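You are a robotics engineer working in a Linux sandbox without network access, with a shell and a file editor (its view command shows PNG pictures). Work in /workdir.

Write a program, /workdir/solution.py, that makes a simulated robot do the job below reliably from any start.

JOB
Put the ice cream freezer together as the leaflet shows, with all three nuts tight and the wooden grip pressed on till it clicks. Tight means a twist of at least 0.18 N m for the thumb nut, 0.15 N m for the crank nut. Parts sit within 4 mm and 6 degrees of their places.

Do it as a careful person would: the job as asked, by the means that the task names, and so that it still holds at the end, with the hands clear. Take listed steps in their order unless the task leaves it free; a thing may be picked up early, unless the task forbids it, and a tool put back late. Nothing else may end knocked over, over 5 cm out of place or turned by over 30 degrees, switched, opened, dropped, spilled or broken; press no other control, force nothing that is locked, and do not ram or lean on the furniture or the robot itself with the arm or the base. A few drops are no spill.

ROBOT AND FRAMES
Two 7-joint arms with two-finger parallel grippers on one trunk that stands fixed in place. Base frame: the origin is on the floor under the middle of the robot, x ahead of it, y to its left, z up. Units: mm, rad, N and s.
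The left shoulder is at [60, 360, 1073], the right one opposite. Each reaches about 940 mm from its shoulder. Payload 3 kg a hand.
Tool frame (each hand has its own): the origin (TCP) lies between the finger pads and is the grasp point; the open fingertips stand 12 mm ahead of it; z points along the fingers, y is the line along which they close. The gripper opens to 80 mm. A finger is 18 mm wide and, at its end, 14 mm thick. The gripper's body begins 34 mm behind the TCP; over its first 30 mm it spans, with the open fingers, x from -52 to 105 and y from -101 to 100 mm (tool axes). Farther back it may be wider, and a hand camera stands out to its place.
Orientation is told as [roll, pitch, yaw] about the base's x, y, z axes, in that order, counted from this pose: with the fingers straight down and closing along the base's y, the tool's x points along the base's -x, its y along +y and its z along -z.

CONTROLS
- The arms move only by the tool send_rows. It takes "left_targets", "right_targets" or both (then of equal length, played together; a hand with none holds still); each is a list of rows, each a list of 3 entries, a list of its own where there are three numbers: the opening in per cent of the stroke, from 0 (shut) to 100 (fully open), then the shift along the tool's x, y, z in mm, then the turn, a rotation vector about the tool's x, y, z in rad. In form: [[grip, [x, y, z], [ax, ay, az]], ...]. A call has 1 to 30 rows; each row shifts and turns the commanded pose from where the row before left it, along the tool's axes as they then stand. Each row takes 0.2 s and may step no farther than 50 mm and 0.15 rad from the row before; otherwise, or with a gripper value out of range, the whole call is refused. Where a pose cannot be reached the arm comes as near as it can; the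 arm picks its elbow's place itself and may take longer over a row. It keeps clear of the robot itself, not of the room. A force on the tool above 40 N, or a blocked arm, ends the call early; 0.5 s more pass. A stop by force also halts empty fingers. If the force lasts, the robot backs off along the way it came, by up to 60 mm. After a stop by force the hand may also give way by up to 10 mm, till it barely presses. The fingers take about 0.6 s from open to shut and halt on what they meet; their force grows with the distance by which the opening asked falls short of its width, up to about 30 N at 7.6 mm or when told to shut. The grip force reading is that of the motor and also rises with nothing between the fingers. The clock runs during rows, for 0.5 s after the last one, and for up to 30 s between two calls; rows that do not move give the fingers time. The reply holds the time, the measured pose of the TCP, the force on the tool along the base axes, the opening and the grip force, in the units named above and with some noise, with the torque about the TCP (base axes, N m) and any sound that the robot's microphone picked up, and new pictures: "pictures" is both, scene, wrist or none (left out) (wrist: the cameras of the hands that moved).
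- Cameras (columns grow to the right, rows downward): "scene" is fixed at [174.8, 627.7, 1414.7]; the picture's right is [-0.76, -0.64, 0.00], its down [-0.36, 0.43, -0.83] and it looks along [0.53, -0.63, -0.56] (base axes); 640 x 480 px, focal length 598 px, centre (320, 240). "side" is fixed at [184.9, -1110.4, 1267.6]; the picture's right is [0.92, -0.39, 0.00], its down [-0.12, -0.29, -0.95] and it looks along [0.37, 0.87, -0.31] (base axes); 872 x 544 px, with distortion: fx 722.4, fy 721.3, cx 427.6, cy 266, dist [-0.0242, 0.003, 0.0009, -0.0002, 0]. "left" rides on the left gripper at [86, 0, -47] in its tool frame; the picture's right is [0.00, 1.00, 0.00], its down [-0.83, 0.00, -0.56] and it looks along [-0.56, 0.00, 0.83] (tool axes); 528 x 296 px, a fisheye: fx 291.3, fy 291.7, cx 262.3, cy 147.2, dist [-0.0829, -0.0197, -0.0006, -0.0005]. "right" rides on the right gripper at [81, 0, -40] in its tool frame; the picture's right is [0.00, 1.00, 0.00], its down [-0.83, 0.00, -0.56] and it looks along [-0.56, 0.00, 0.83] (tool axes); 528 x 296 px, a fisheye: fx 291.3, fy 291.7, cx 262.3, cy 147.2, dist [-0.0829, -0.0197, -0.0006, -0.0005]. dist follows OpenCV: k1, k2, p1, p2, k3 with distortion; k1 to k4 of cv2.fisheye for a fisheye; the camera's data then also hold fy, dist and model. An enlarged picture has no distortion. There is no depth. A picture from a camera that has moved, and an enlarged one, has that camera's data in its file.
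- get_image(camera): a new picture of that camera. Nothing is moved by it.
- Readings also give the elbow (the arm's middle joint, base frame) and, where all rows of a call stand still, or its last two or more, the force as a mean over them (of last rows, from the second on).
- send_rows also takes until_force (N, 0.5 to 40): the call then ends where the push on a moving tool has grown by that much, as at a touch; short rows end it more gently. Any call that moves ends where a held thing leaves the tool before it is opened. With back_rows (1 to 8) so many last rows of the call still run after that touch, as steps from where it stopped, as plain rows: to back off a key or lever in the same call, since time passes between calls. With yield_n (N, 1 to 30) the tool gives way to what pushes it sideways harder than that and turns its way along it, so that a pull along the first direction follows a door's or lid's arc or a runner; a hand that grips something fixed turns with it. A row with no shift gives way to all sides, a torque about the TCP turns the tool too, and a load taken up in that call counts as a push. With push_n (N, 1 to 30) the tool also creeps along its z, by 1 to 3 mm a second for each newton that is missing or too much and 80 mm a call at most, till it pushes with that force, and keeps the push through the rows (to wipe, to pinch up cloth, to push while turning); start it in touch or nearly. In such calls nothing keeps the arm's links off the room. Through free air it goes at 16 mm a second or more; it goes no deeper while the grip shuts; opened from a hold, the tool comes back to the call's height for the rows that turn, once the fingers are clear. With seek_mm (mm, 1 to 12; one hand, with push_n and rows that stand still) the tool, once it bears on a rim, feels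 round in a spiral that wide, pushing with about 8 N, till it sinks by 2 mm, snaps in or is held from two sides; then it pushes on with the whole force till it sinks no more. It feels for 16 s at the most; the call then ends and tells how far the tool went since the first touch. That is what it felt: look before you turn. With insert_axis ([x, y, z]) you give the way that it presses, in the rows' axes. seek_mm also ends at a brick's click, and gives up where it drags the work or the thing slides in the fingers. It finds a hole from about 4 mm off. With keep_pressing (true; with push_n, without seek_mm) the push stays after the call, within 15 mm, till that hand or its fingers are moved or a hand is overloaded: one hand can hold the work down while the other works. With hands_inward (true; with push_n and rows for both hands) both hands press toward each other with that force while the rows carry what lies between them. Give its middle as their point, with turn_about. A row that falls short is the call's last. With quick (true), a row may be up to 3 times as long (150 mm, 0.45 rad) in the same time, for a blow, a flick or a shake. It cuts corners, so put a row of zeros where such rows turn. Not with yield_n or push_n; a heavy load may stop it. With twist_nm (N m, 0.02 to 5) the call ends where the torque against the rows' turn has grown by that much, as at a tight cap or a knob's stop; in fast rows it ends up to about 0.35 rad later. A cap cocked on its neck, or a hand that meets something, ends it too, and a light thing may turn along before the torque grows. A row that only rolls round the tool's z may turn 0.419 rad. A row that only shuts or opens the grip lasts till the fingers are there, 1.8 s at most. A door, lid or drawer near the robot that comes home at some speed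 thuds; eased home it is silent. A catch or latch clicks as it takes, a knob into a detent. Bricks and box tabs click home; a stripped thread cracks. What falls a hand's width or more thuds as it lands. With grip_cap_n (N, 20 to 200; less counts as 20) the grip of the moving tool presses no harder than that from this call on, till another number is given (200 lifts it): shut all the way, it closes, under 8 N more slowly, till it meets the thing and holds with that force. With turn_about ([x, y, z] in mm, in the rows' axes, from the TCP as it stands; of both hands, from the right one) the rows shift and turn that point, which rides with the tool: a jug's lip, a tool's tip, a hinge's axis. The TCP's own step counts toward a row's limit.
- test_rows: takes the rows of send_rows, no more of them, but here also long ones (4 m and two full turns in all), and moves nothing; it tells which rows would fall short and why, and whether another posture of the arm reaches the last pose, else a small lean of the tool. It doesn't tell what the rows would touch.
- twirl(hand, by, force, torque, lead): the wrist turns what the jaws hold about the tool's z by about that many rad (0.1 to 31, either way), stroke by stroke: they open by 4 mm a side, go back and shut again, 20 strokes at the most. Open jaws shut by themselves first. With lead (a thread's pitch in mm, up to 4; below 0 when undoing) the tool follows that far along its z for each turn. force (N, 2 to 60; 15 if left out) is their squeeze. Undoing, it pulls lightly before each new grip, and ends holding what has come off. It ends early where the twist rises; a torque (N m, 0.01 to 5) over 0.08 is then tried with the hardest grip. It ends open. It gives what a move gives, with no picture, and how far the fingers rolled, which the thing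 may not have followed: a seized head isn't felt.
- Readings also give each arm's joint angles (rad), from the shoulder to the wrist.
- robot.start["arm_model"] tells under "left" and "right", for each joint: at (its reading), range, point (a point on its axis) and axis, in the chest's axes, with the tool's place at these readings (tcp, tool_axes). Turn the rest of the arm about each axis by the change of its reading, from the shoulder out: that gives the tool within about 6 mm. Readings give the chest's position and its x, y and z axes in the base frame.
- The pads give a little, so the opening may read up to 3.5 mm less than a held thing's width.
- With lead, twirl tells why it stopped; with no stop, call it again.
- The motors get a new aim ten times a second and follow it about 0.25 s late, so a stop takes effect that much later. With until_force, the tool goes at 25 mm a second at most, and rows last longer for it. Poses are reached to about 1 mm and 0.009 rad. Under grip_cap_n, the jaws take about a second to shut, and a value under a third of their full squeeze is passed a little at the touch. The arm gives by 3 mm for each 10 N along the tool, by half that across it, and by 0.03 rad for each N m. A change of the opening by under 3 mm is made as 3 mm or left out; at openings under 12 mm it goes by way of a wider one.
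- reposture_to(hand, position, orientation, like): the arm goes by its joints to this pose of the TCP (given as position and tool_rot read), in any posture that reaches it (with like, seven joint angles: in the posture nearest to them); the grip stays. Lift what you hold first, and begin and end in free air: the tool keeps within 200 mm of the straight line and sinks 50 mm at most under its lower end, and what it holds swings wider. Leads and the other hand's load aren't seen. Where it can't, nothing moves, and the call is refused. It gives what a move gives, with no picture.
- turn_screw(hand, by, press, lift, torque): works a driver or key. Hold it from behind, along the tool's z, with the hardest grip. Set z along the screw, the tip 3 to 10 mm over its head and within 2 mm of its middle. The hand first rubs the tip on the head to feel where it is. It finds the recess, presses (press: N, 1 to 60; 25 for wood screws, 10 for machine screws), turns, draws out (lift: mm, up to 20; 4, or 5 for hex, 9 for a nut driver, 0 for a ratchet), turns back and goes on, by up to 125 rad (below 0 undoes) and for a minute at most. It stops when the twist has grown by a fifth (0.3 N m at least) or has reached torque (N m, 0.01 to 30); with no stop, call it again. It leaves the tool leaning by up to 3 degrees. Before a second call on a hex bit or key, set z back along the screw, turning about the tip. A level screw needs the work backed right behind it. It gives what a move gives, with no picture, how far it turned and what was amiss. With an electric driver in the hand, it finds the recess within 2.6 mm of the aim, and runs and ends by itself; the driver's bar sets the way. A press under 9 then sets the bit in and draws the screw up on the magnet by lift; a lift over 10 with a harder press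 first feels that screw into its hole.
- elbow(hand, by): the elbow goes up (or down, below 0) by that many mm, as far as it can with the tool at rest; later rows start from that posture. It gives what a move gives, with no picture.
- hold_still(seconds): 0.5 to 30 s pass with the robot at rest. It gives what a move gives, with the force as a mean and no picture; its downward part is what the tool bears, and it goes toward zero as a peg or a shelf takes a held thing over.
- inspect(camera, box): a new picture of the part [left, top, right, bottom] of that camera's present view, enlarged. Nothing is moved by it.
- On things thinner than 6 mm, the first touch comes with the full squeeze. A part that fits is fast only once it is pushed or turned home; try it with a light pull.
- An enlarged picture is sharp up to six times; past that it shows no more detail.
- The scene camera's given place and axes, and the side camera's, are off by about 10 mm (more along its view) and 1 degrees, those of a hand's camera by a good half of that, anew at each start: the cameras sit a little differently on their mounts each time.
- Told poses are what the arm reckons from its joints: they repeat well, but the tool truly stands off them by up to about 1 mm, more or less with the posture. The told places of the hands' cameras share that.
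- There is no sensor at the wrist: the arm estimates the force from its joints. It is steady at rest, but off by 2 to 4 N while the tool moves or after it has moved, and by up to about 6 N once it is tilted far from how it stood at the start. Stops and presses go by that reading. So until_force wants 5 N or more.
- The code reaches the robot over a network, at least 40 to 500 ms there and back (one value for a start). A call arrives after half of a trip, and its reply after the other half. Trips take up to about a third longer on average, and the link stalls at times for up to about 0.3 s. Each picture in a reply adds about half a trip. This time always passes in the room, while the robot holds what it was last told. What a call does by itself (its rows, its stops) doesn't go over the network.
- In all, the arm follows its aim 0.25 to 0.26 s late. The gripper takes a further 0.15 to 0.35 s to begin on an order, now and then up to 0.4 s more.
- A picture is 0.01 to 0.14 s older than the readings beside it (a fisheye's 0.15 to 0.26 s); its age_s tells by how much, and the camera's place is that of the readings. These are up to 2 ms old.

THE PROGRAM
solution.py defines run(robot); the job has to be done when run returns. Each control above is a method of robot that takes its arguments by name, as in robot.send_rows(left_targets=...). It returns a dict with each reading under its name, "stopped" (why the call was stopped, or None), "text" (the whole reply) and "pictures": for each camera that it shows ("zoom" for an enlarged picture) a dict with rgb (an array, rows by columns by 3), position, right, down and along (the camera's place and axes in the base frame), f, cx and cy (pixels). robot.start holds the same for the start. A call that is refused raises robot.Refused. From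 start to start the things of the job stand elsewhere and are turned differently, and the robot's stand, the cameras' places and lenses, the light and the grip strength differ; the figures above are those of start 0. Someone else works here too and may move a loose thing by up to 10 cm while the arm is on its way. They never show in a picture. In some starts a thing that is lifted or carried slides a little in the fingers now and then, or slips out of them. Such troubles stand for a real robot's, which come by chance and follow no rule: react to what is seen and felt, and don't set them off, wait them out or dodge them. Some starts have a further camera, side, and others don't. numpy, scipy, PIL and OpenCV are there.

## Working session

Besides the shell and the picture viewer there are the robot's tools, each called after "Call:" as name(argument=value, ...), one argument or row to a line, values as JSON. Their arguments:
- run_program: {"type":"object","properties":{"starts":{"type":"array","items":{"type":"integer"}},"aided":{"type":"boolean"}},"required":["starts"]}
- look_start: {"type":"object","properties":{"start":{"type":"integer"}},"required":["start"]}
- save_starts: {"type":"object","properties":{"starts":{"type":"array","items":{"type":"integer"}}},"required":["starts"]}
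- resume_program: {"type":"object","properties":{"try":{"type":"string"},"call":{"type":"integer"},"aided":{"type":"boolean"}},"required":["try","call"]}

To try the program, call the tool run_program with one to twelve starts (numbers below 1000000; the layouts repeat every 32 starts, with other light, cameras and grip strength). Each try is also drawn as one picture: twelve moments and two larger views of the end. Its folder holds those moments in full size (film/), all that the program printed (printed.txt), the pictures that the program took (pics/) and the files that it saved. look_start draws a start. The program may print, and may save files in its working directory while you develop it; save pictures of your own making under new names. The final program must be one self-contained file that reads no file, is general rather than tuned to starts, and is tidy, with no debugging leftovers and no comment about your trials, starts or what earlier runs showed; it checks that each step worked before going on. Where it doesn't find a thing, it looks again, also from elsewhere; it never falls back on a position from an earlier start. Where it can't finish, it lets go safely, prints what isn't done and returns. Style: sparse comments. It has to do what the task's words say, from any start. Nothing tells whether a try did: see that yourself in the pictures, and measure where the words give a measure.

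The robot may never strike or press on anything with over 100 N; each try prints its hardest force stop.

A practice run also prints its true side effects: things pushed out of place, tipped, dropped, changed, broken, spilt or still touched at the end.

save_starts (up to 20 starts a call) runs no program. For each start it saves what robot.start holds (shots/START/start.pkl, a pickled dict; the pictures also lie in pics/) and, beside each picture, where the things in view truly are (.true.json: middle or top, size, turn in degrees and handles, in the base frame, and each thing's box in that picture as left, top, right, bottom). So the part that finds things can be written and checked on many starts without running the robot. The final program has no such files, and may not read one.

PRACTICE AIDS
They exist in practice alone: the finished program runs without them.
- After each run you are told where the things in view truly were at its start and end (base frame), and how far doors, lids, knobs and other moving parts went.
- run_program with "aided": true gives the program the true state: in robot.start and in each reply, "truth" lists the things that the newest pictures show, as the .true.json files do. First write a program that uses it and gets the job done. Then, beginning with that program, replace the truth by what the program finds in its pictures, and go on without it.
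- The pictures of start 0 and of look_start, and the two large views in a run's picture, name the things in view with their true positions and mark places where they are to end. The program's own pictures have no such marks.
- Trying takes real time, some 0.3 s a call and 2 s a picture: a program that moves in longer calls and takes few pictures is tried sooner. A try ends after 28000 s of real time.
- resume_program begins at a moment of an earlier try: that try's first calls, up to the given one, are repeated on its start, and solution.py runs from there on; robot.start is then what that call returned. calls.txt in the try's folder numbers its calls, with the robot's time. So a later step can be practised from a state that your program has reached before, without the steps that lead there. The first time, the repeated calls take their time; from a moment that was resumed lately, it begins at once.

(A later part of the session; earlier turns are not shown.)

```bash
cd /workdir; cat src/a_geometry.py src/b_shapes.py src/d_parts.py
```

```text
"""Assembles the ice cream freezer, guided by edge models fitted to the hand cameras' pictures."""
from collections import Counter
from contextlib import suppress
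from copy import copy
from functools import cached_property, lru_cache, partial
from itertools import islice

import cv2
import numpy as np
from numpy import pi
from numpy.linalg import inv, norm
from scipy.spatial import cKDTree
from scipy.spatial.transform import Rotation

TABLE = 740.0
TABLE_X, TABLE_Y = (535, 1010), (-560, 560)
WALL_Y = 625
UP = np.array([0.0, 0.0, 1.0])
NOTHING = np.zeros((0, 3))
DOWNWARD = np.diag([-1.0, 1.0, -1.0])
ON_TABLE = (5, 5, 0.3, 0.001, 0.001, 0.1)


# ---------------------------------------------------------------- geometry

def spin(v):
    return Rotation.from_rotvec(v).as_matrix()


def turn_of(R):
    return Rotation.from_matrix(R).as_rotvec()


def frame(R=np.eye(3), p=(0, 0, 0)):
    T = np.eye(4)
    T[:3, :3], T[:3, 3] = R, p
    return T


def upright(x=0.0, y=0.0, z=0.0, yaw=0.0):
    return frame(spin(UP * yaw), (x, y, z))


def shifted(T, v):
    return frame(T[:3, :3], T[:3, 3] + v)


def raised(T, height):
    return shifted(T, UP * max(0, height - T[2, 3]))


def backed(T, distance):
    return shifted(T, -distance * T[:3, 2])


def tool_pose(p, yaw=0.0, tilt=0.0):
    """Fingers down, closing across the heading `yaw` and leaning toward it by `tilt`."""
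    return frame(spin(UP * yaw) @ spin([0, -tilt, 0]) @ DOWNWARD, p)


def apply(T, P):
    return np.asarray(P, float) @ T[:3, :3].T + T[:3, 3]


def wrap(angle, period=2 * pi):
    return (angle + period / 2) % period - period / 2


def yaw_of(T):
    return np.arctan2(T[1, 0] - T[0, 1], T[0, 0] + T[1, 1])


def lean_of(T):
    return np.arccos(np.clip(T[2, 2], -1, 1))


def off_line(P, a, b):
    P, way = P - a, b - a
    return norm(P - (P @ way / (way @ way + 1e-9)).clip(0, 1)[..., None] * way, axis=-1)


def off_way(P, A, B):
    """How far the points lie from the way from pose A to pose B, seen from above."""
    return off_line(P[..., :2], A[:2, 3], B[:2, 3])


def grid(*ranges):
    return np.stack(np.meshgrid(*ranges, indexing='ij'), -1).reshape(-1, len(ranges))


def spread(limit, step):
    n = int(np.ceil(limit / step - 1e-6))
    return np.arange(-n, n + 1) * step


def segments(ends, pitch):
    """Points along straight edges, each with its direction."""
    rows = [np.zeros((0, 6))]
    for a, b in np.array(ends, float):
        n = max(2, round(norm(b - a) / pitch))
        t = (np.arange(n)[:, None] + 0.5) / n
        rows.append(np.c_[a + t * (b - a), np.tile((b - a) / norm(b - a), (n, 1))])
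    return np.vstack(rows)


def loop(corners, pitch):
    return segments(list(zip(corners, np.roll(corners, -1, 0))), pitch)


def ring(x, z, r, n):
    a = np.arange(n) * 2 * pi / n
    return np.c_[x + r * np.cos(a), r * np.sin(a), np.full(n, z)]


def circle(x, z, r):
    P = ring(x, z, r, int(16 + 1.2 * r))
    return np.c_[P, np.cross(UP, P - [x, 0, z]) / r]


def cone_planes(x, z0, z1, r0, r1, n=20):
    a, c = (np.arange(n) + 0.5) * 2 * pi / n, np.cos(pi / n)
    k = c * (r1 - r0) / (z1 - z0)
    N = np.c_[np.cos(a), np.sin(a), np.full(n, -k)]
    sides = np.c_[N, N @ [x, 0, z0] + c * r0] / np.hypot(1, k)
    return np.vstack([sides, [[0, 0, 1, z1], [0, 0, -1, -z0]]])


def crossing(planes, P, eye, pad):
    """Where the rays from the points to the eye enter and leave a convex body."""
    rate = (eye - P) @ planes[:, :3].T
    t = (planes[:, 3] + pad - P @ planes[:, :3].T) / np.where(abs(rate) < 1e-9, 1e-9, rate)
    return np.where(rate <= -1e-9, t, 0).max(1).clip(0), np.where(rate > -1e-9, t, 1).min(1)


class Solid:
    """A convex piece, maybe hollow, with its sharp edges and points all over its skin."""

    def __init__(self, planes, edges, skin, hollow=None, barrel=None):
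        self.planes, self.edges, self.skin = planes, edges, skin
        self.hollow, self.barrel = hollow, barrel

    def hides(self, P, eye):
        enter, leave = crossing(self.planes, P, eye, -0.15)
        hidden = leave > enter
        if self.hollow is not None:
            a, b = crossing(self.hollow, P, eye, 0.4)
            hidden &= (a > enter) | (b < leave)
        return hidden

    def outline(self, eye):
        if self.barrel is None:
            return self.edges
        x, z0, z1, r0, r1 = self.barrel
        grazing = (r0 + (r1 - r0) / (z1 - z0) * (eye[2] - z0)) / (np.hypot(eye[0] - x, eye[1]) + 1e-6)
        if abs(grazing) > 0.95:
            return self.edges
        sides = np.arctan2(eye[1], eye[0] - x) + np.arccos(grazing) * np.array([-1, 1])
        ends = [[(x + r * np.cos(a), r * np.sin(a), z) for r, z in ((r0, z0), (r1, z1))] for a in sides]
        return np.vstack([self.edges, segments(ends, 1 + (z1 - z0) / 25)])


def cone_skin(x, z0, z1, r0, r1):
    t = np.linspace(0, 1, int(2 + (z1 - z0) / 8))
    return np.vstack([ring(x, z0 + k * (z1 - z0), r0 + k * (r1 - r0), int(6 + r1)) for k in t])


def cone(z0, z1, r0, r1=None, x=0.0, bore=0.0, rims='both'):
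    r1 = r1 or r0
    edges = [np.zeros((0, 6))]
    edges += [circle(x, z0, r0)] if rims in ('both', 'foot') else []
    edges += [circle(x, z1, r1)] if rims in ('both', 'top') else []
    edges += [circle(x, z1, bore)] if bore and rims in ('both', 'top') else []
    hollow = cone_planes(x, z0 - 1, z1 + 1, bore, bore) if bore else None
    return Solid(cone_planes(x, z0, z1, r0, r1), np.vstack(edges), cone_skin(x, z0, z1, r0, r1),
                 hollow, (x, z0, z1, r0, r1))


def block(xs, ys, zs, sharp='xyz', pitch=3.0):
    (x0, x1), (y0, y1), (z0, z1) = sorted(xs), sorted(ys), sorted(zs)
    ends = {'x': [((x0, y, z), (x1, y, z)) for y in ys for z in zs],
            'y': [((x, y0, z), (x, y1, z)) for x in xs for z in zs],
            'z': [((x, y, z0), (x, y, z1)) for x in xs for y in ys]}
    planes = np.c_[np.vstack([np.eye(3), -np.eye(3)]), [x1, y1, z1, -x0, -y0, -z0]]
    skin = segments(sum(ends.values(), []), 6)[:, :3]
    return Solid(planes, segments(sum((ends[k] for k in sharp), []), pitch), skin)


class Shape:
    def __init__(self, solids, marks=()):
        self.solids, self.marks = solids, list(marks)
        self.skin = np.vstack([NOTHING] + [s.skin for s in solids])

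    def hides(self, P, eye):
        return np.any([np.zeros(len(P), bool)] + [s.hides(P, eye) for s in self.solids], axis=0)

    def outline(self, T, eye):
        """Edge points that are in sight from the eye, with their directions, in the shape's frame."""
        eye = apply(inv(T), eye)
        edges = np.vstack([s.outline(eye) for s in self.solids] + self.marks)
        return edges[~self.hides(edges[:, :3], eye)]


class Assembly:
    """Shapes that are fixed to one another, each at its pose in the frame of the first."""

    def __init__(self, members):
        self.members, self.skin = members, members[0][0].skin

    def hides(self, P, eye):
        return hidden_by(self.members, P, eye)

    def outline(self, T, eye):
        own = [(shape.outline(T @ G, eye), G) for shape, G in self.members]
        edges = np.vstack([np.c_[apply(G, e[:, :3]), e[:, 3:] @ G[:3, :3].T] for e, G in own])
        return edges[~self.hides(edges[:, :3], apply(inv(T), eye))]


def hidden_by(placed, P, eye):
    hidden = np.zeros(len(P), bool)
    for shape, T in placed:
        hidden |= shape.hides(apply(inv(T), P), apply(inv(T), eye))
    return hidden


class Placement:
    """A pose to be estimated: a first guess, and how far it may be shifted and turned about a pivot."""

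    def __init__(self, T, slack, pivot=None):
        self.guess, self.slack = T.copy(), np.array(slack, float)
        self.pivot = np.array(T[:3, 3] if pivot is None else pivot, float)
        self.offset = np.zeros(6)

    @property
    def T(self):
        return frame(spin(self.offset[3:]), self.pivot + self.offset[:3]) @ shifted(self.guess, -self.pivot)


# ---------------------------------------------------------------- shapes, in mm from the middle of the foot

def both_ends(make):
    return [piece for sign in (1, -1) for piece in make(sign)]


def tub_shape():
    rims = [loop(ring(0, z, r, 16), 7) for z, r in ((134.8, 83.8), (134.8, 74.1), (0, 73.7))]
    hoops = [loop(ring(0, z, 74.4 + z * 0.075, 16), 12) for z in (18, 29.4, 99.6, 111.8)]
    wall = Solid(cone_planes(0, 0, 134.8, 73.7, 83.8, 16), np.vstack(rims + hoops), cone_skin(0, 0, 135, 75, 85),
                 cone_planes(0, 19.5, 136, 65.4, 74.2, 16))
    ears = both_ends(lambda s: [block((83 * s, 116.8 * s), (-13.8, 13.8), (127.5, 134.6)),
                                cone(134.6, 160, 2.9, x=102 * s, rims='none')])
    return Shape([wall, cone(20, 30.8, 45.8, bore=42.4, rims='top')] + ears)


def can_shape():
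    return Shape([cone(0, 118, 41, bore=39)])


def dasher_shape():
    cross = both_ends(lambda s: [block((28 * s, 36 * s), (-2.45, 2.45), (0, 99.5), pitch=6),
                                 block((-2.45, 2.45), (28 * s, 36 * s), (0, 99.5), pitch=6)])
    for z in (7, 53, 97):
        cross += [block((-29, 29), (-2, 2), (z - 2.5, z + 2.5), 'x', 6),
                  block((-2, 2), (-29, 29), (z - 2.5, z + 2.5), 'y', 6)]
    return Shape([cone(0, 155, 5.9, rims='top'), block((-4.1, 4.1), (-4.1, 4.1), (155, 165.5), pitch=1.5),
                  cone(165.5, 180.5, 2.95, rims='none'), cone(180.5, 182, 2.95, 1.9, rims='top')] + cross)


def lid_shape():
    return Shape([cone(0, 8, 45, bore=6.8, rims='foot'), cone(8, 11, 45, 44, bore=6.8, rims='top'),
                  cone(11, 28, 15, bore=6.8)])


def bridge_shape():
    side = [(94.5, 0), (55.3, 0), (55.3, 25.5), (9.5, 25.5)], [(94.5, 6.7), (63.5, 6.7), (63.5, 32.7), (9.5, 32.7)]
    lines = [[(x * s, y, z) for x, z in pair] for path in side for pair in zip(path, path[1:])
             for s in (1, -1) for y in (11.65, -11.65)]
    lines += [[(x * s, y, z) for y in (11.65, -11.65)] for path in side for x, z in path[1:3] for s in (1, -1)]
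    width = (-11.65, 11.65)
    ends = both_ends(lambda s: [block((14 * s, 63.5 * s), width, (25.5, 32.7), ''),
                                block((55.3 * s, 63.5 * s), width, (0, 32), ''),
                                block((56 * s, 97 * s), width, (0, 6.7), ''), cone(0, 6.7, 14, x=102 * s, bore=3.2)])
    return Shape([cone(25, 41.8, 15.05, bore=6.6)] + ends, [segments(lines, 3)])


def crank_shape():
    hole = loop([(4.05 * a, 4.05 * b, 11.9) for a, b in ((1, 1), (-1, 1), (-1, -1), (1, -1))], 1.3)
    return Shape([cone(0, 11.9, 14), block((9, 73), (-8.05, 8.05), (0, 10.9), 'x'), cone(0, 11.9, 12, x=80),
                  cone(11.9, 37, 3.95, x=80, rims='none'), cone(37, 37.9, 3.95, 2.9, x=80, rims='top')], [hole])


def nut_shape(neck, radius, top):
    return Shape([cone(0, neck, 8, bore=3.25, rims='foot'), cone(neck, 15, radius, bore=3.25, rims='foot'),
                  cone(15, 16, radius, top, bore=3.25, rims='top')], [circle(0, 0, 4.8)])


def grip_shape():
    return Shape([cone(0, 26, 11, 13.35, rims='foot'), cone(26, 36, 13.35, 13.55, rims='none'),
                  cone(36, 42, 13.55, 11, rims='top')])


def fingers_shape(opening):
    gap = opening / 2
    lines = np.array([[(9, 1.5, 9.4), (9, 12, 9.4)], [(9, 9.43, 8), (9, 9.49, -5)], [(9, 14.45, 7), (9, 14.55, -5)],
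                      [(7, 8.65, -5.85), (-7, 8.67, -5.85)], [(-8.68, 1, -5.85), (-8.68, 8, -5.85)],
                      [(9, 17.17, -8), (9, 24.66, -19)]]) + [0, gap, 0]
    steps = (0.3, 14.5, -6, 10.5), (9, 19, -12, -6), (12, 24, -19, -12), (12, 26, -36, -19)
    solids = both_ends(lambda s: [block((-9, 9), (s * (gap + a), s * (gap + b)), zs, '') for a, b, *zs in steps])
    cover = Shape(solids + [block((-19, 19), (-100, 100), (-90, -35), '')])
    return cover, Shape([], [segments(lines * [1, s, 1], 0.8) for s in (1, -1)])


# ---------------------------------------------------------------- parts

# Least and greatest brightness, redness and yellowness.
WOOD = (-2, 0.15, -0.3), (0.8, 0.7, 0.33)
BRASS = (-1.2, -0.15, 0.3), (1.2, 0.5, 3)
RED = (-2, 0.6, -3), (1, 3, -0.3)
BLACK = (-5, -0.3, -0.3), (-0.55, 0.3, 0.3)
STEEL = (-1.5, -0.2, -0.25), (2, 0.2, 0.25)
BARE = (-1.2, -0.16, -0.16), (0.42, 0.16, 0.16)


class Part:
    """A kind of thing. It looks the same after a turn by `period`; 0 stands for round.

    Its tint has at least the share `fill` in what is seen within `blot` mm of its `heart`. The `holds`
    are fit for mounting it, the `pinches` only for moving it about, and `falls` are the ways it may lie.
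    """

    def __init__(self, name, shape, period, tint, heart, blot, holds, pinches=(), falls=(), fill=0.4):
        self.name, self.shape, self.period, self.tint, self.fill = name, shape, period, tint, fill
        self.heart, self.blot, self.holds, self.pinches = np.array(heart, float), blot, holds, list(pinches)
        self.stances = [self.tipped(*fall) for fall in ((0, 0), *falls)]

    def tipped(self, heading, angle):
        """Its pose on level ground, with the heart over the origin, when tipped toward the heading."""
        R = spin([0, angle, 0]) @ spin(-heading * UP)
        x, y, _ = R @ self.heart
        return frame(R, (-x, -y, -(self.shape.skin @ R[2]).min()))

    def radius(self, T):
        return norm((self.shape.skin - self.heart) @ T[:2, :3].T, axis=1).max()

    def period_in(self, T):
        return self.period if abs(T[2, 2]) > 0.9 else 2 * pi


class Hold:
    """A pose of the tool in a part's frame, and the width between the pads."""

    def __init__(self, T, width, pinch=False):
        self.T, self.width, self.opening, self.pinch = T, width, min(width + 16, 80), pinch

    def way_out(self, T):
        return -T[:3, 2] if self.pinch else UP


COMPASS = np.arange(24) * pi / 12
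TILTS = 0, 0.3, -0.3, 0.55, -0.55
SLANT = pi / 24


def poses_round(x, z, offset, yaws, tilts):
    return [tool_pose((x - s * np.sin(a), s * np.cos(a), z), a, tilt)
            for a in yaws for s in {offset, -offset} for tilt in tilts]


def holds_at(x, z, width, offset=0.0, yaws=COMPASS, tilts=TILTS):
    return [Hold(T, width) for T in poses_round(x, z, offset, yaws, tilts)]


def pinches_at(x, z, width, offset=0.0, yaws=COMPASS):
    return [Hold(backed(T, 6), width, True) for T in poses_round(x, z, offset, yaws, spread(pi, SLANT))]


def nut_part(name, shape, tint, width):
    return Part(name, shape, 0, tint, (0, 0, 10), 9, holds_at(0, 15, width, tilts=[0]),
                pinches_at(0, 12.5, width) + pinches_at(0, 3.5, width), [(0, pi / 2), (0, pi)])


STAVES = [(k + 0.5) * pi / 8 + half for k in range(-3, 3) for half in (0, pi)]
ACROSS = dict(yaws=(0, pi), tilts=TILTS[:3])
TUB = Part('tub', tub_shape(), pi, WOOD, (0, 0, 90), 85, holds_at(0, 127, 9.5, 77, STAVES, [0])
           + holds_at(104, 134, 27.6, **ACROSS) + holds_at(-104, 134, 27.6, **ACROSS), fill=0.2)
CAN = Part('can', can_shape(), 0, STEEL, (0, 0, 60), 25, holds_at(0, 106, 3.6, 40),
           pinches_at(0, 104, 3.6, 40)
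           + [Hold(backed(T, 27), 75.5, True) for T in poses_round(0, 59, 0, COMPASS, (pi / 2, -pi / 2))],
           [(0, pi / 2)])
DASHER = Part('dasher', dasher_shape(), pi / 2, STEEL, (0, 0, 60), 36, holds_at(0, 152, 11.5),
              pinches_at(0, 135, 11.5), [(pi / 4, pi / 2), (0, pi / 2)])
LID = Part('lid', lid_shape(), 0, STEEL, (0, 0, 11), 25, holds_at(0, 32, 29.2), pinches_at(0, 24, 29.2))
BRIDGE = Part('bridge', bridge_shape(), pi, RED, (0, 0, 30), 12,
              holds_at(-30, 32, 23.5, yaws=[0]) + holds_at(30, 32, 23.5, yaws=[pi]),
              pinches_at(0, 36, 29.2) + pinches_at(0, 41, 29.2) + pinches_at(0, 45, 29.2), [(pi / 2, pi / 2)])
CRANK = Part('crank arm', crank_shape(), 2 * pi, RED, (38, 0, 8), 8, holds_at(26, 14.5, 15.4, 0, [pi], TILTS[:3]),
             pinches_at(42, 12, 15.4, yaws=(0, pi)) + pinches_at(80, 27, 7.9), [(pi / 2, pi / 2), (-pi / 2, pi / 2)])
PIN_HOLDS = holds_at(80, 31, 7.9, 0, [pi], (0.4, 0.5)) + holds_at(80, 31, 7.9, 0, [0], (-0.5, -0.8))
THUMB_NUT = nut_part('thumb nut', nut_shape(5.8, 12.9, 12.05), BRASS, 25.2)
CRANK_NUT = nut_part('crank nut', nut_shape(5.5, 14.4, 14), BLACK, 29)
GRIP = Part('wooden grip', grip_shape(), 0, WOOD, (0, 0, 26), 9, holds_at(0, 28, 26.1, tilts=[0]),
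            pinches_at(0, 28, 26.1), [(0, 1.48)])


class Thing:
    """A part in the room. `seat` is its place in the tub's frame, once it is mounted.

    It is `doubtful` where it was found anew from afar, and `last` is then where it was known to be.
    """

    def __init__(self, part):
        self.part, self.lost, self.doubtful = part, True, False
        self.T = self.last = self.seat = None

    @property
    def skin(self):
        return apply(self.T, self.part.shape.skin)

    @property
    def top(self):
        return self.skin[:, 2].max()

    @property
    def on_table(self):
        return self.skin[:, 2].min() < TABLE + 10

    @property
    def fallen(self):
        return lean_of(self.T) > 0.5

    @property
    def heart(self):
        return apply(self.T, self.part.heart)


def skins(things):
    return np.vstack([NOTHING] + [thing.skin for thing in things])
```

```bash
cd /workdir; cat src/c_vision.py src/e_hand.py
```

```text
# ---------------------------------------------------------------- vision

class View:
    """An undistorted picture of a hand camera, whose true seat on the hand is `mount`."""

    def __init__(self, picture, mount, covers=()):
        self.rgb, self.mount, self.covers = picture['rgb'], mount, list(covers)
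        self.f, self.centre = picture['f'], np.array([picture['cx'], picture['cy']])
        self.size = np.array(self.rgb.shape[1::-1])
        self.tool = camera_frame(picture) @ inv(mount.guess)
        self.soft = cv2.GaussianBlur(np.sqrt(self.rgb.astype(np.float32) + 8), (0, 0), 0.8)

    @property
    def camera(self):
        return self.tool @ self.mount.T

    def project(self, P):
        v = apply(inv(self.camera), P)
        return v[..., :2] / np.maximum(v[..., 2:], 1) * self.f + self.centre

    def scale(self, point):
        """Pixels for each mm at that point."""
        return self.f / max(apply(inv(self.camera), point)[2], 40)

    def inside(self, u, margin=0):
        return np.all((u >= margin) & (u < self.size - 1 - margin), axis=-1)

    def covered(self, P, others=()):
        return hidden_by([*self.covers, *others], P, self.camera[:3, 3])

    def outline(self, shape, T):
        """Edge points of the shape in its own frame, and the edges' normals in the picture."""
        edges = shape.outline(T, self.camera[:3, 3])
        P = edges[:, :3]
        along = self.project(apply(T, P + 0.1 * edges[:, 3:])) - self.project(apply(T, P))
        length = norm(along, axis=1) + 1e-9
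        keep = length > 0.25 * np.median(length)
        return P[keep], (along[:, ::-1] * [-1, 1] / length[:, None])[keep]

    def shown(self, shape, T, others):
        """The share of the shape's edges that nothing else hides."""
        P = apply(T, self.outline(shape, T)[0])
        return np.mean(self.inside(self.project(P), 4) & ~self.covered(P, others))

    def nearest_edges(self, u, normal, width):
        """Offset along each normal to the most likely edge in the picture, and its strength."""
        steps = np.arange(-width - 1, width + 1.01, 0.5)
        profile = 0
        for k in (-1.5, 0, 1.5):
            q = (u + k * normal[:, ::-1] * [-1, 1])[:, None] + steps[:, None] * normal[:, None]
            profile = profile + cv2.remap(self.soft, q.astype(np.float32), None, cv2.INTER_LINEAR) / 3
        g, steps = norm(profile[:, 2:] - profile[:, :-2], axis=2), steps[1:-1]
        peak = (g[:, 1:-1] >= g[:, 2:]) & (g[:, 1:-1] > g[:, :-2])
        merit = peak * np.sqrt(g[:, 1:-1]) * np.exp(-(steps[1:-1] / width) ** 2)
        i, j = np.arange(len(u)), merit.argmax(1) + 1
        a, b, c = g[i, j - 1], g[i, j], g[i, j + 1]
        return steps[j] + 0.25 * ((a - c) / np.minimum(a - 2 * b + c, -1e-6)).clip(-2, 2), b * peak.any(1)

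    @cached_property
    def gradients(self):
        return [cv2.Sobel(self.soft, cv2.CV_32F, dx, 1 - dx) / 8 for dx in (1, 0)]

    @cached_property
    def grain(self):
        return 0.04 + 2 * float(np.percentile(norm(self.gradients[0], axis=2), 40))

    @cached_property
    def tints(self):
        """Brightness, redness and yellowness of each pixel, as logarithms against the table's."""
        colour = 2 * np.log(self.soft)
        u = self.project(grid(np.arange(*TABLE_X, 10), np.arange(*TABLE_Y, 10), [TABLE]))
        u = u[self.inside(u)].astype(int)
        colour = colour - np.median(colour[u[:, 1], u[:, 0]], axis=0)
        return colour @ np.array([[1 / 3, 1 / 3, 1 / 3], [1, -1, 0], [-1, 2, -1]]).T

    def tinted(self, tint):
        return np.all((self.tints > tint[0]) & (self.tints < tint[1]), axis=-1)

    def share(self, tint, P, others):
        """How many of the points in sight have the tint."""
        u = self.project(P)
        u = u[self.inside(u) & ~self.covered(P, others)].astype(int)
        return self.tinted(tint)[u[:, 1], u[:, 0]].sum() / max(len(u), 1)

    def edge_maps(self, tolerance):
        """For eight directions, how much more an edge stands out near each pixel than round about."""
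        gx, gy = self.gradients
        g = [norm(gx * np.cos(k * pi / 8) + gy * np.sin(k * pi / 8), axis=2) for k in range(8)]
        disc = cv2.getStructuringElement(cv2.MORPH_ELLIPSE, (2 * tolerance + 1,) * 2)
        maps = []
        for k in range(8):
            clear = np.maximum(g[k] - 1.5 * g[k - 4], 0) ** 2
            near = cv2.dilate((clear / (clear + (1.5 * self.grain) ** 2)).astype(np.float32), disc)
            maps.append(near - 0.7 * cv2.blur(near, (12 * tolerance + 9,) * 2))
        return np.array(maps)


def camera_frame(picture):
    axes = np.array([picture['right'], picture['down'], picture['along']]).T
    return frame(Rotation.from_matrix(axes).as_matrix(), picture['position'])


class Play:
    """A small shift along one direction, by which a view may differ from the others."""

    def __init__(self, way):
        self.way, self.slack, self.offset = way / (norm(way) + 1e-9), np.array([0.5]), np.zeros(1)


class Sight:
    """A shape in a view; it is placed in the tool's frame if it rides on the hand."""

    def __init__(self, view, shape, placement, riding=False, behind=(), trust=0.3, play=np.zeros(3)):
        self.view, self.shape, self.placement, self.behind = view, shape, placement, behind
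        self.parent, self.play = view.tool if riding else np.eye(4), Play(play)
        self.trust, self.count, self.agreement = trust, 0, 0.0

    @property
    def T(self):
        return shifted(self.parent @ self.placement.T, self.play.way * self.play.offset)

    def associate(self, width):
        view, T = self.view, self.T
        P, normal = view.outline(self.shape, T)
        u = view.project(apply(T, P))
        keep = view.inside(u, 4) & ~view.covered(apply(T, P), self.behind)
        self.points, self.normal, self.count = P[keep], normal[keep], keep.sum()
        if self.count:
            offset, strength = view.nearest_edges(u[keep], self.normal, width)
            self.found = u[keep] + offset[:, None] * self.normal
            self.weight = (strength > view.grain) * np.minimum(strength / (5 * view.grain), 1)

    def linearise(self):
        """Residuals in pixels, and their slopes by each of the unknowns."""
        view, T, camera = self.view, self.T, self.view.camera
        X = apply(T, self.points)
        v = apply(inv(camera), X)
        residual = np.sum((view.project(X) - self.found) * self.normal, axis=1)
        a = np.c_[self.normal, -np.sum(self.normal * v[:, :2], axis=1) / v[:, 2]]
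        a = a * view.f / v[:, 2:] @ camera[:3, :3].T
        slopes = [np.c_[a @ base[:3, :3], np.cross(X - apply(base, p.pivot + p.offset[:3]), a) @ base[:3, :3]]
                  for base, p in ((self.parent, self.placement), (view.tool, view.mount))]
        near = 1 + 0.25 * view.f / np.median(v[:, 2])
        self.agreement = np.mean((abs(residual) < near) & (self.weight > 0))
        return residual, {self.placement: slopes[0], view.mount: -slopes[1], self.play: a @ self.play.way[:, None]}


def fit(sights, free, widths):
    """Changes the free unknowns till the shapes' edges lie on those of the pictures."""
    slack = np.concatenate([p.slack for p in free]) + 1e-6
    for width in widths:
        for sight in sights:
            sight.associate(width)
        for _ in range(4):
            H = np.diag(slack ** -2)
            b = H @ np.concatenate([p.offset for p in free])
            for sight in sights:
                if not sight.count:
                    continue
                r, slopes = sight.linearise()
                J = np.hstack([slopes.get(p, np.zeros((len(r), len(p.slack)))) for p in free])
                w = sight.trust * sight.weight / (1 + (r / max(0.6, width / 4)) ** 2)
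                H, b = H + J.T @ (w[:, None] * J), b + J.T @ (w * r)
            for p, step in zip(free, np.split(np.linalg.solve(H, b), np.cumsum([len(p.slack) for p in free]))):
                p.offset = p.offset - step


def match(view, maps, shape, T, shifts, others=()):
    """How well the shape's edges agree with the picture at each of the shifts from T."""
    P, normal = view.outline(shape, T)
    P, normal = apply(T, P[::1 + len(P) // 200]), normal[::1 + len(P) // 200]
    clear = ~view.covered(P, others)
    direction = np.round(np.arctan2(normal[clear, 1], normal[clear, 0]) * 8 / pi).astype(int) % 8
    u = view.project(P[clear] + shifts[:, None])
    inside = view.inside(u)
    u = np.round(u * inside[..., None]).astype(int)
    total = np.sum(maps[direction, u[..., 1], u[..., 0]] * inside, axis=1)
    return total / np.maximum(inside.sum(1), 0.5 * len(P) + 1)


def locate(views, shape, T, pivot, reach, turns, slack, riding=False, behind=(), thrift=0.1):
    """Searches round pose T, by shifts up to `reach` and the turns about the pivot, and fits the best.

    Gives the pose, and the share of the edges in sight that the worst picture bears out.
    """
    parents = [view.tool if riding else np.eye(4) for view in views]
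    scale = max(view.scale(apply(parent, pivot)) for view, parent in zip(views, parents))
    step = max(0.8, 2.5 / scale, max(reach) / 10)
    shifts = grid(*[spread(r, step) for r in reach])
    tolerance = int(np.ceil(0.6 * step * scale))
    guesses = [frame(spin(turn), pivot) @ shifted(T, -pivot) for turn in turns]
    scores = -0.03 * norm(shifts, axis=1) / max(reach) - thrift * norm(turns, axis=1)[:, None]
    for view, parent in zip(views, parents):
        maps = view.edge_maps(tolerance)
        scores += [match(view, maps, shape, parent @ G, shifts @ parent[:3, :3].T, behind) for G in guesses]
    i, j = np.unravel_index(scores.argmax(), scores.shape)
    placement = Placement(T, slack, pivot)
    placement.offset = np.r_[shifts[j], turns[i]]
    across = np.cross(views[0].camera[:3, 3] - pivot, views[-1].camera[:3, 3] - pivot) * (not riding)
    sights = [Sight(view, shape, placement, riding, behind, play=across) for view in views]
    fit(sights, [placement] + [sight.play for sight in sights], np.geomspace(2 * tolerance + 2, 2.5, 4))
    return placement.T, min(sight.agreement * min(1, sight.count / 8) for sight in sights)


def scan(view, part, stance, others):
    """The likeliest poses of a part that rests on the table in this stance, best first."""
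    radius, height = part.radius(stance), apply(stance, part.heart)[2] * UP
    step = 3 + radius / 25
    spots = grid(np.arange(*TABLE_X, step), np.arange(*TABLE_Y, step), [TABLE])
    u = view.project(spots + height)
    spots, u = spots[view.inside(u)], u[view.inside(u)].astype(int)
    if not len(spots):
        return []
    scale = view.scale(spots.mean(0))
    size = int(part.blot * scale) * 2 + 1
    tinted = cv2.blur(view.tinted(part.tint).astype(np.float32), (size, size))
    spots = spots[tinted[u[:, 1], u[:, 0]] > part.fill]
    spots = spots[~view.covered(spots + height, others)]
    maps = view.edge_maps(int(np.ceil(0.6 * step * scale)))
    cells = np.unique(spots // 100, axis=0, return_inverse=True)[1].ravel()
    found = []
    for cell in np.unique(cells):
        here = spots[cells == cell]
        middle = here.mean(0)
        for yaw in spread(part.period_in(stance) / 2, 1.5 * step / radius):
            T = upright(*middle, yaw) @ stance
            score = match(view, maps, part.shape, T, here - middle)
            found.append((score.max(), shifted(T, here[score.argmax()] - middle)))
    return [T for _, T in sorted(found, key=lambda item: -item[0])]


def recognise(view, part, T, others, reach=8, sway=0.06):
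    """Fits a part near pose T; gives its pose and how well edges and colour bear it out."""
    radius = part.radius(T)
    turns = spread(min(sway, part.period_in(T)), 5 / radius)[:, None] * UP
    T, agreement = locate([view], part.shape, T, apply(T, part.heart), (reach, reach, 0), turns, ON_TABLE,
                          behind=others)
    body = apply(T, part.heart + 0.85 * (part.shape.skin - part.heart))
    around = ring(0, 0, radius + 9, 40) + [*apply(T, part.heart)[:2], TABLE]
    plausible = (view.share(part.tint, body, others) > 0.4
                 and view.share(BARE, around, [*others, (part.shape, T)]) > 0.4)
    return T, agreement * plausible * min(1, 2 * view.shown(part.shape, T, others))


def best_stance(views, part, spot, others):
    """Tries each stance in close views of a part near the spot; gives the best pose and how well it fits."""
    found = []
    for stance in part.stances:
        T = upright(*spot[:2], TABLE) @ stance
        height, turns = T[2, 3], spread(part.period_in(stance) / 2, 3 / part.radius(stance))[:, None] * UP
        for reach in (20, 4):
            T[2, 3] = height
            T, agreement = locate(views, part.shape, T, apply(T, part.heart), (reach, reach, 0), turns,
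                                  (20, 20, 2, 0.001, 0.001, 1), behind=others, thrift=0)
            turns = np.zeros((1, 3))
        found.append((T, agreement - 0.1 * max(0, abs(T[2, 3] - height) - 1.5)))
    return max(found, key=lambda item: item[1])


# ---------------------------------------------------------------- hands

class Trouble(Exception):
    """A step did not work out."""


class Link:
    """The robot, with its latest readings and all that it has heard."""

    def __init__(self, robot):
        self.robot, self.readings, self.heard = robot, dict(robot.start), ''

    def call(self, control, **arguments):
        try:
            reply = getattr(self.robot, control)(**arguments)
        except self.robot.Refused as refusal:
            raise Trouble(f'the robot refuses: {refusal}') from refusal
        self.readings.update(reply)
        self.heard += str(reply.get('heard', ''))
        return reply


BODY_BOXES = np.array([[(-22, -101, -50), (22, 101, -34)], [(-33, -101, -105), (33, 101, -50)],
                       [(30, -16, -110), (106, 16, -34)], [(-53, -30, -92), (-32, 30, -54)],
                       [(-88, -50, -150), (50, 50, -105)], [(-50, -50, -260), (50, 50, -150)]])


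def hand_boxes(opening):
    gap = opening / 2
    fingers = [[(-9, gap, -6), (9, gap + 15, 12)], [(-9, -gap - 15, -6), (9, -gap, 12)],
               [(-10, gap + 8, -36), (10, gap + 26, -6)], [(-10, -gap - 26, -36), (10, -gap - 8, -6)]]
    return np.vstack([fingers, BODY_BOXES])


def box_distance(boxes, T, P):
    P = apply(inv(T), P)
    P = P[norm(P[:, :2], axis=1) < 136, None]
    return norm(np.maximum(boxes[:, 0] - P, P - boxes[:, 1]).clip(0), axis=2).min(initial=30)


@lru_cache(maxsize=None)
def spares(hold, shape):
    """Whether the open hand comes into the hold without touching the shape."""
    poses = [shifted(hold.T, hold.way_out(hold.T) * distance) for distance in (0, 15, 30)]
    return min(box_distance(hand_boxes(hold.opening), T, shape.skin) for T in poses) > 1.5


@lru_cache(maxsize=None)
def righted(hold, part, upside_down):
    """The stance that the hold can turn a fallen part to: upright or nearly, or first on its side."""
    x, y, _ = np.cross(hold.T[:3, 1], UP)
    heading = np.arctan2(y, x) + pi * (hold.T[:3, 2] @ [x, y, 0] < 0)
    for k in range(3):
        stance = part.tipped(heading, pi / 2 * upside_down + k * SLANT)
        T = stance @ hold.T
        if T[2, 3] - extent(-T[2, :3], hold.opening) > 1.5 and lean_of(T) > pi - 1.1:
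            return stance
    return None


def extent(way, opening):
    """How far the hand stands out from the TCP along a direction in the tool's axes."""
    return (hand_boxes(opening) * way).max(1).sum(1).max()


class Hand:
    def __init__(self, link, name):
        self.link, self.name, self.side = link, name, 1 if name == 'right' else -1
        self.shoulder = np.array(link.readings['chest position']) + [60, -360 * self.side, 0]
        self.lens = link.readings['pictures'][name]
        self.mount = Placement(inv(self.T) @ camera_frame(self.lens), [12, 6, 10, 0.008, 0.008, 0.008])
        self.jaws, self.still = 80.0, True
        self.load = self.hold = self.carried = None

    def reading(self, name):
        return np.array(self.link.readings[f'{self.name}_{name}'], float)

    @property
    def T(self):
        R = Rotation.from_euler('xyz', self.reading('tool_rot')).as_matrix()
        return frame(R @ DOWNWARD, self.reading('position'))

    def coordinates(self, T):
        """Position, swing off the vertical, and the yaw on the branch that the wrist can take."""
        R = T[:3, :3] @ DOWNWARD
        yaw, middle = yaw_of(R), self.easy_yaw(T)
        return np.r_[T[:3, 3], turn_of(R @ spin(-yaw * UP)), middle + wrap(yaw - middle)]

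    def easy_yaw(self, T):
        x, y, _ = T[:3, 3] - self.shoulder
        return np.arctan2(y, x) + self.side * pi / 4

    def wrist(self, T):
        axis = T[:3, 2]
        flange = T[:3, 3] - 207 * axis
        inward = np.cross(axis, np.cross(self.shoulder - flange, axis))
        return flange + 88 * inward / norm(inward)

    def strain(self, T):
        """Zero for an easy pose, growing toward the limits of the arm and infinite past them."""
        stretch = norm(self.wrist(T) - self.shoulder)
        twist = abs(self.coordinates(T)[6] - self.easy_yaw(T))
        if stretch > 716 or twist > 2.55:
            return np.inf
        return max(0, stretch - 670) / 3 + 10 * max(0, twist - 1.8) + twist

    def clearance(self, T, opening, P):
        """The room between the points or the wall and the hand at pose T, with its wrist and forearm."""
        wrist = self.wrist(T)
        axle = np.cross(T[:3, 2], wrist - T[:3, 3]) / 88
        if T[2, 3] - extent(-T[2, :3], opening) < TABLE + 1.5 or wrist[2] - 55 - 45 * abs(axle[2]) < TABLE:
            return 0.0
        P = P[(norm(P[:, :2] - T[:2, 3], axis=1) < 400) & (P[:, 2] > T[2, 3] - 110)]
        housing = off_line(P, wrist - 85 * axle, wrist + 85 * axle).min(initial=99) - 62
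        forearm = off_line(P, wrist, self.shoulder + 200 * UP).min(initial=99) - 55
        flank = max(T[1, 3] + extent(T[1, :3], opening), wrist[1] + 62 + 55 * abs(axle[1]))
        return min(box_distance(hand_boxes(opening), T, P), housing, forearm, WALL_Y - flank)

    def rows(self, steps):
        return [[self.jaws / 0.8, step[:3, 3].tolist(), turn_of(step[:3, :3]).tolist()] for step in steps]

    def send(self, rows, **options):
        """Tells whether the rows were stopped, which is trouble unless the options ask for it."""
        self.still = False
        for k in range(0, len(rows), 30):
            stop = self.link.call('send_rows', **{self.name + '_targets': rows[k:k + 30]}, **options)['stopped']
            if self.load and not self.holding:
                raise Trouble(f'the {self.load.part.name} slipped out of the fingers')
            if stop and not options:
                raise Trouble(stop)
            if stop:
                return True
        return False

    def between(self, start, goal, pace):
        """Poses on the way, which begins and ends gently."""
        a = self.coordinates(start)
        way = self.coordinates(goal) - a
        n = 1 + int(max(norm(way[:3]) / pace, (norm(way[3:6]) + abs(way[6])) / 0.09))
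        t = np.arange(1, n + 1)[:, None] / n
        return [frame(spin(c[3:6]) @ spin(UP * c[6]) @ DOWNWARD, c[:3]) for c in a + way * t * t * (3 - 2 * t)]

    def route(self, goals, pace):
        poses = [self.T]
        for goal in goals:
            poses += self.between(poses[-1], goal, pace)
        return self.rows([inv(a) @ b for a, b in zip(poses, poses[1:])])

    def miss(self, T):
        step = inv(self.T) @ T
        return np.hypot(norm(step[:3, 3]), 70 * norm(turn_of(step[:3, :3])))

    def go(self, *poses, within=2.0, pace=30):
        for _ in range(4):
            self.send(self.route(poses, pace))
            poses = poses[-1:]
            if self.miss(poses[0]) < within:
                return
        if self.miss(poses[0]) > within + 2:
            raise Trouble(f'the {self.name} hand falls short of its aim')

    def feel(self, T, force=7):
        """Goes slowly toward T; tells whether it touched something."""
        return self.send(self.route([T], 6), until_force=force)

    def twist(self, opening, angle, sink, pace=0.4):
        """Rows that set the fingers, and then roll through the angle while the tool goes down by `sink`."""
        self.jaws, n = opening, 1 + int(abs(angle) / pace)
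        return self.rows([np.eye(4)] + [upright(z=sink / n, yaw=angle / n)] * n)

    def bears(self, twist):
        """Whether what lies between the fingers withstands the twist."""
        reply = self.link.call('twirl', hand=self.name, by=0.8, force=60, torque=twist, lead=0.1)
        return 'torque asked' in (reply['stopped'] or '')

    def grip(self, opening):
        self.jaws = min(opening, 80)
        self.send(self.rows([np.eye(4)]))

    @property
    def holding(self):
        width = self.hold.width
        return max(1.5, width - 4) < self.reading('opening') < width + 3

    def raise_elbow(self):
        """Brings the elbow back up where it has swung out to the side."""
        if abs(self.reading('joint angles')[2]) > 0.6:
            self.link.call('elbow', hand=self.name, by=200)

    def rest(self):
        if not self.still:
            self.link.call('hold_still', seconds=0.5)
            self.still = True

    def view(self, box):
        self.rest()
        picture = self.link.call('inspect', camera=self.name, box=[int(v) for v in box])['pictures']['zoom']
        view = View(picture, self.mount)
        view.covers.append((fingers_shape(self.reading('opening'))[0], view.tool))
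        return view

    def look(self, P, margin):
        """An enlarged view of the points. Enlargements are square, so a strip sets their size."""
        self.rest()
        v = apply(inv(self.T @ self.mount.T), P)
        u = (v[:, :2] / v[:, 2:].clip(20)).clip(-1.1, 1.1)
        middle = ((u.min(0) + u.max(0)) / 2).clip((-0.9, -0.5), (0.9, 0.5))
        half = max(0.15, abs(u - middle).max() + margin / v[:, 2].mean())
        u = middle + [(-half, -0.02), (half, 0.02)]
        r = norm(u, axis=1, keepdims=True) + 1e-9
        t, (k1, k2) = np.arctan(r), self.lens['dist'][:2]
        u = u / r * t * (1 + k1 * t ** 2 + k2 * t ** 4) * self.lens['f'] + [self.lens['cx'], self.lens['cy']]
        rows, columns = self.lens['rgb'].shape[:2]
        row = np.clip(u[:, 1].mean(), 6, rows - 6)
        return self.view([max(u[0, 0], 0), row - 6, min(u[1, 0], columns), row + 6])

    def view_fingers(self):
        return self.view([90, 230, 434, 296])

    def find_camera(self, views):
        """Finds the camera's true seat from views of the open fingers; gives the sights that tie it down."""
        edges = fingers_shape(80)[1]
        shifts = grid(spread(14, 1), spread(14, 1), spread(40, 2)) @ self.mount.guess[:3, :3].T
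        dark, bright = grid([9], [-47.5, -43, 43, 47.5], [-4, 7]), grid([9], [-52, 52], [-4, 1, 6])
        score = 0
        for view in views:
            score += match(view, view.edge_maps(2), edges, view.tool, -shifts @ view.tool[:3, :3].T)
            for P, sign in ((bright, 1), (dark, -1)):
                u = np.round(view.project(apply(view.tool, P - shifts[:, None]))).astype(int).clip(0, view.size - 1)
                score += sign * np.log(view.soft.mean(2))[u[..., 1], u[..., 0]].mean(1)
        self.mount.offset[:3] = shifts[score.argmax()]
        sights = [Sight(view, edges, Placement(np.eye(4), np.zeros(6)), riding=True) for view in views]
        fit(sights, [self.mount], (6, 4, 3, 2.5))
        return sights
```

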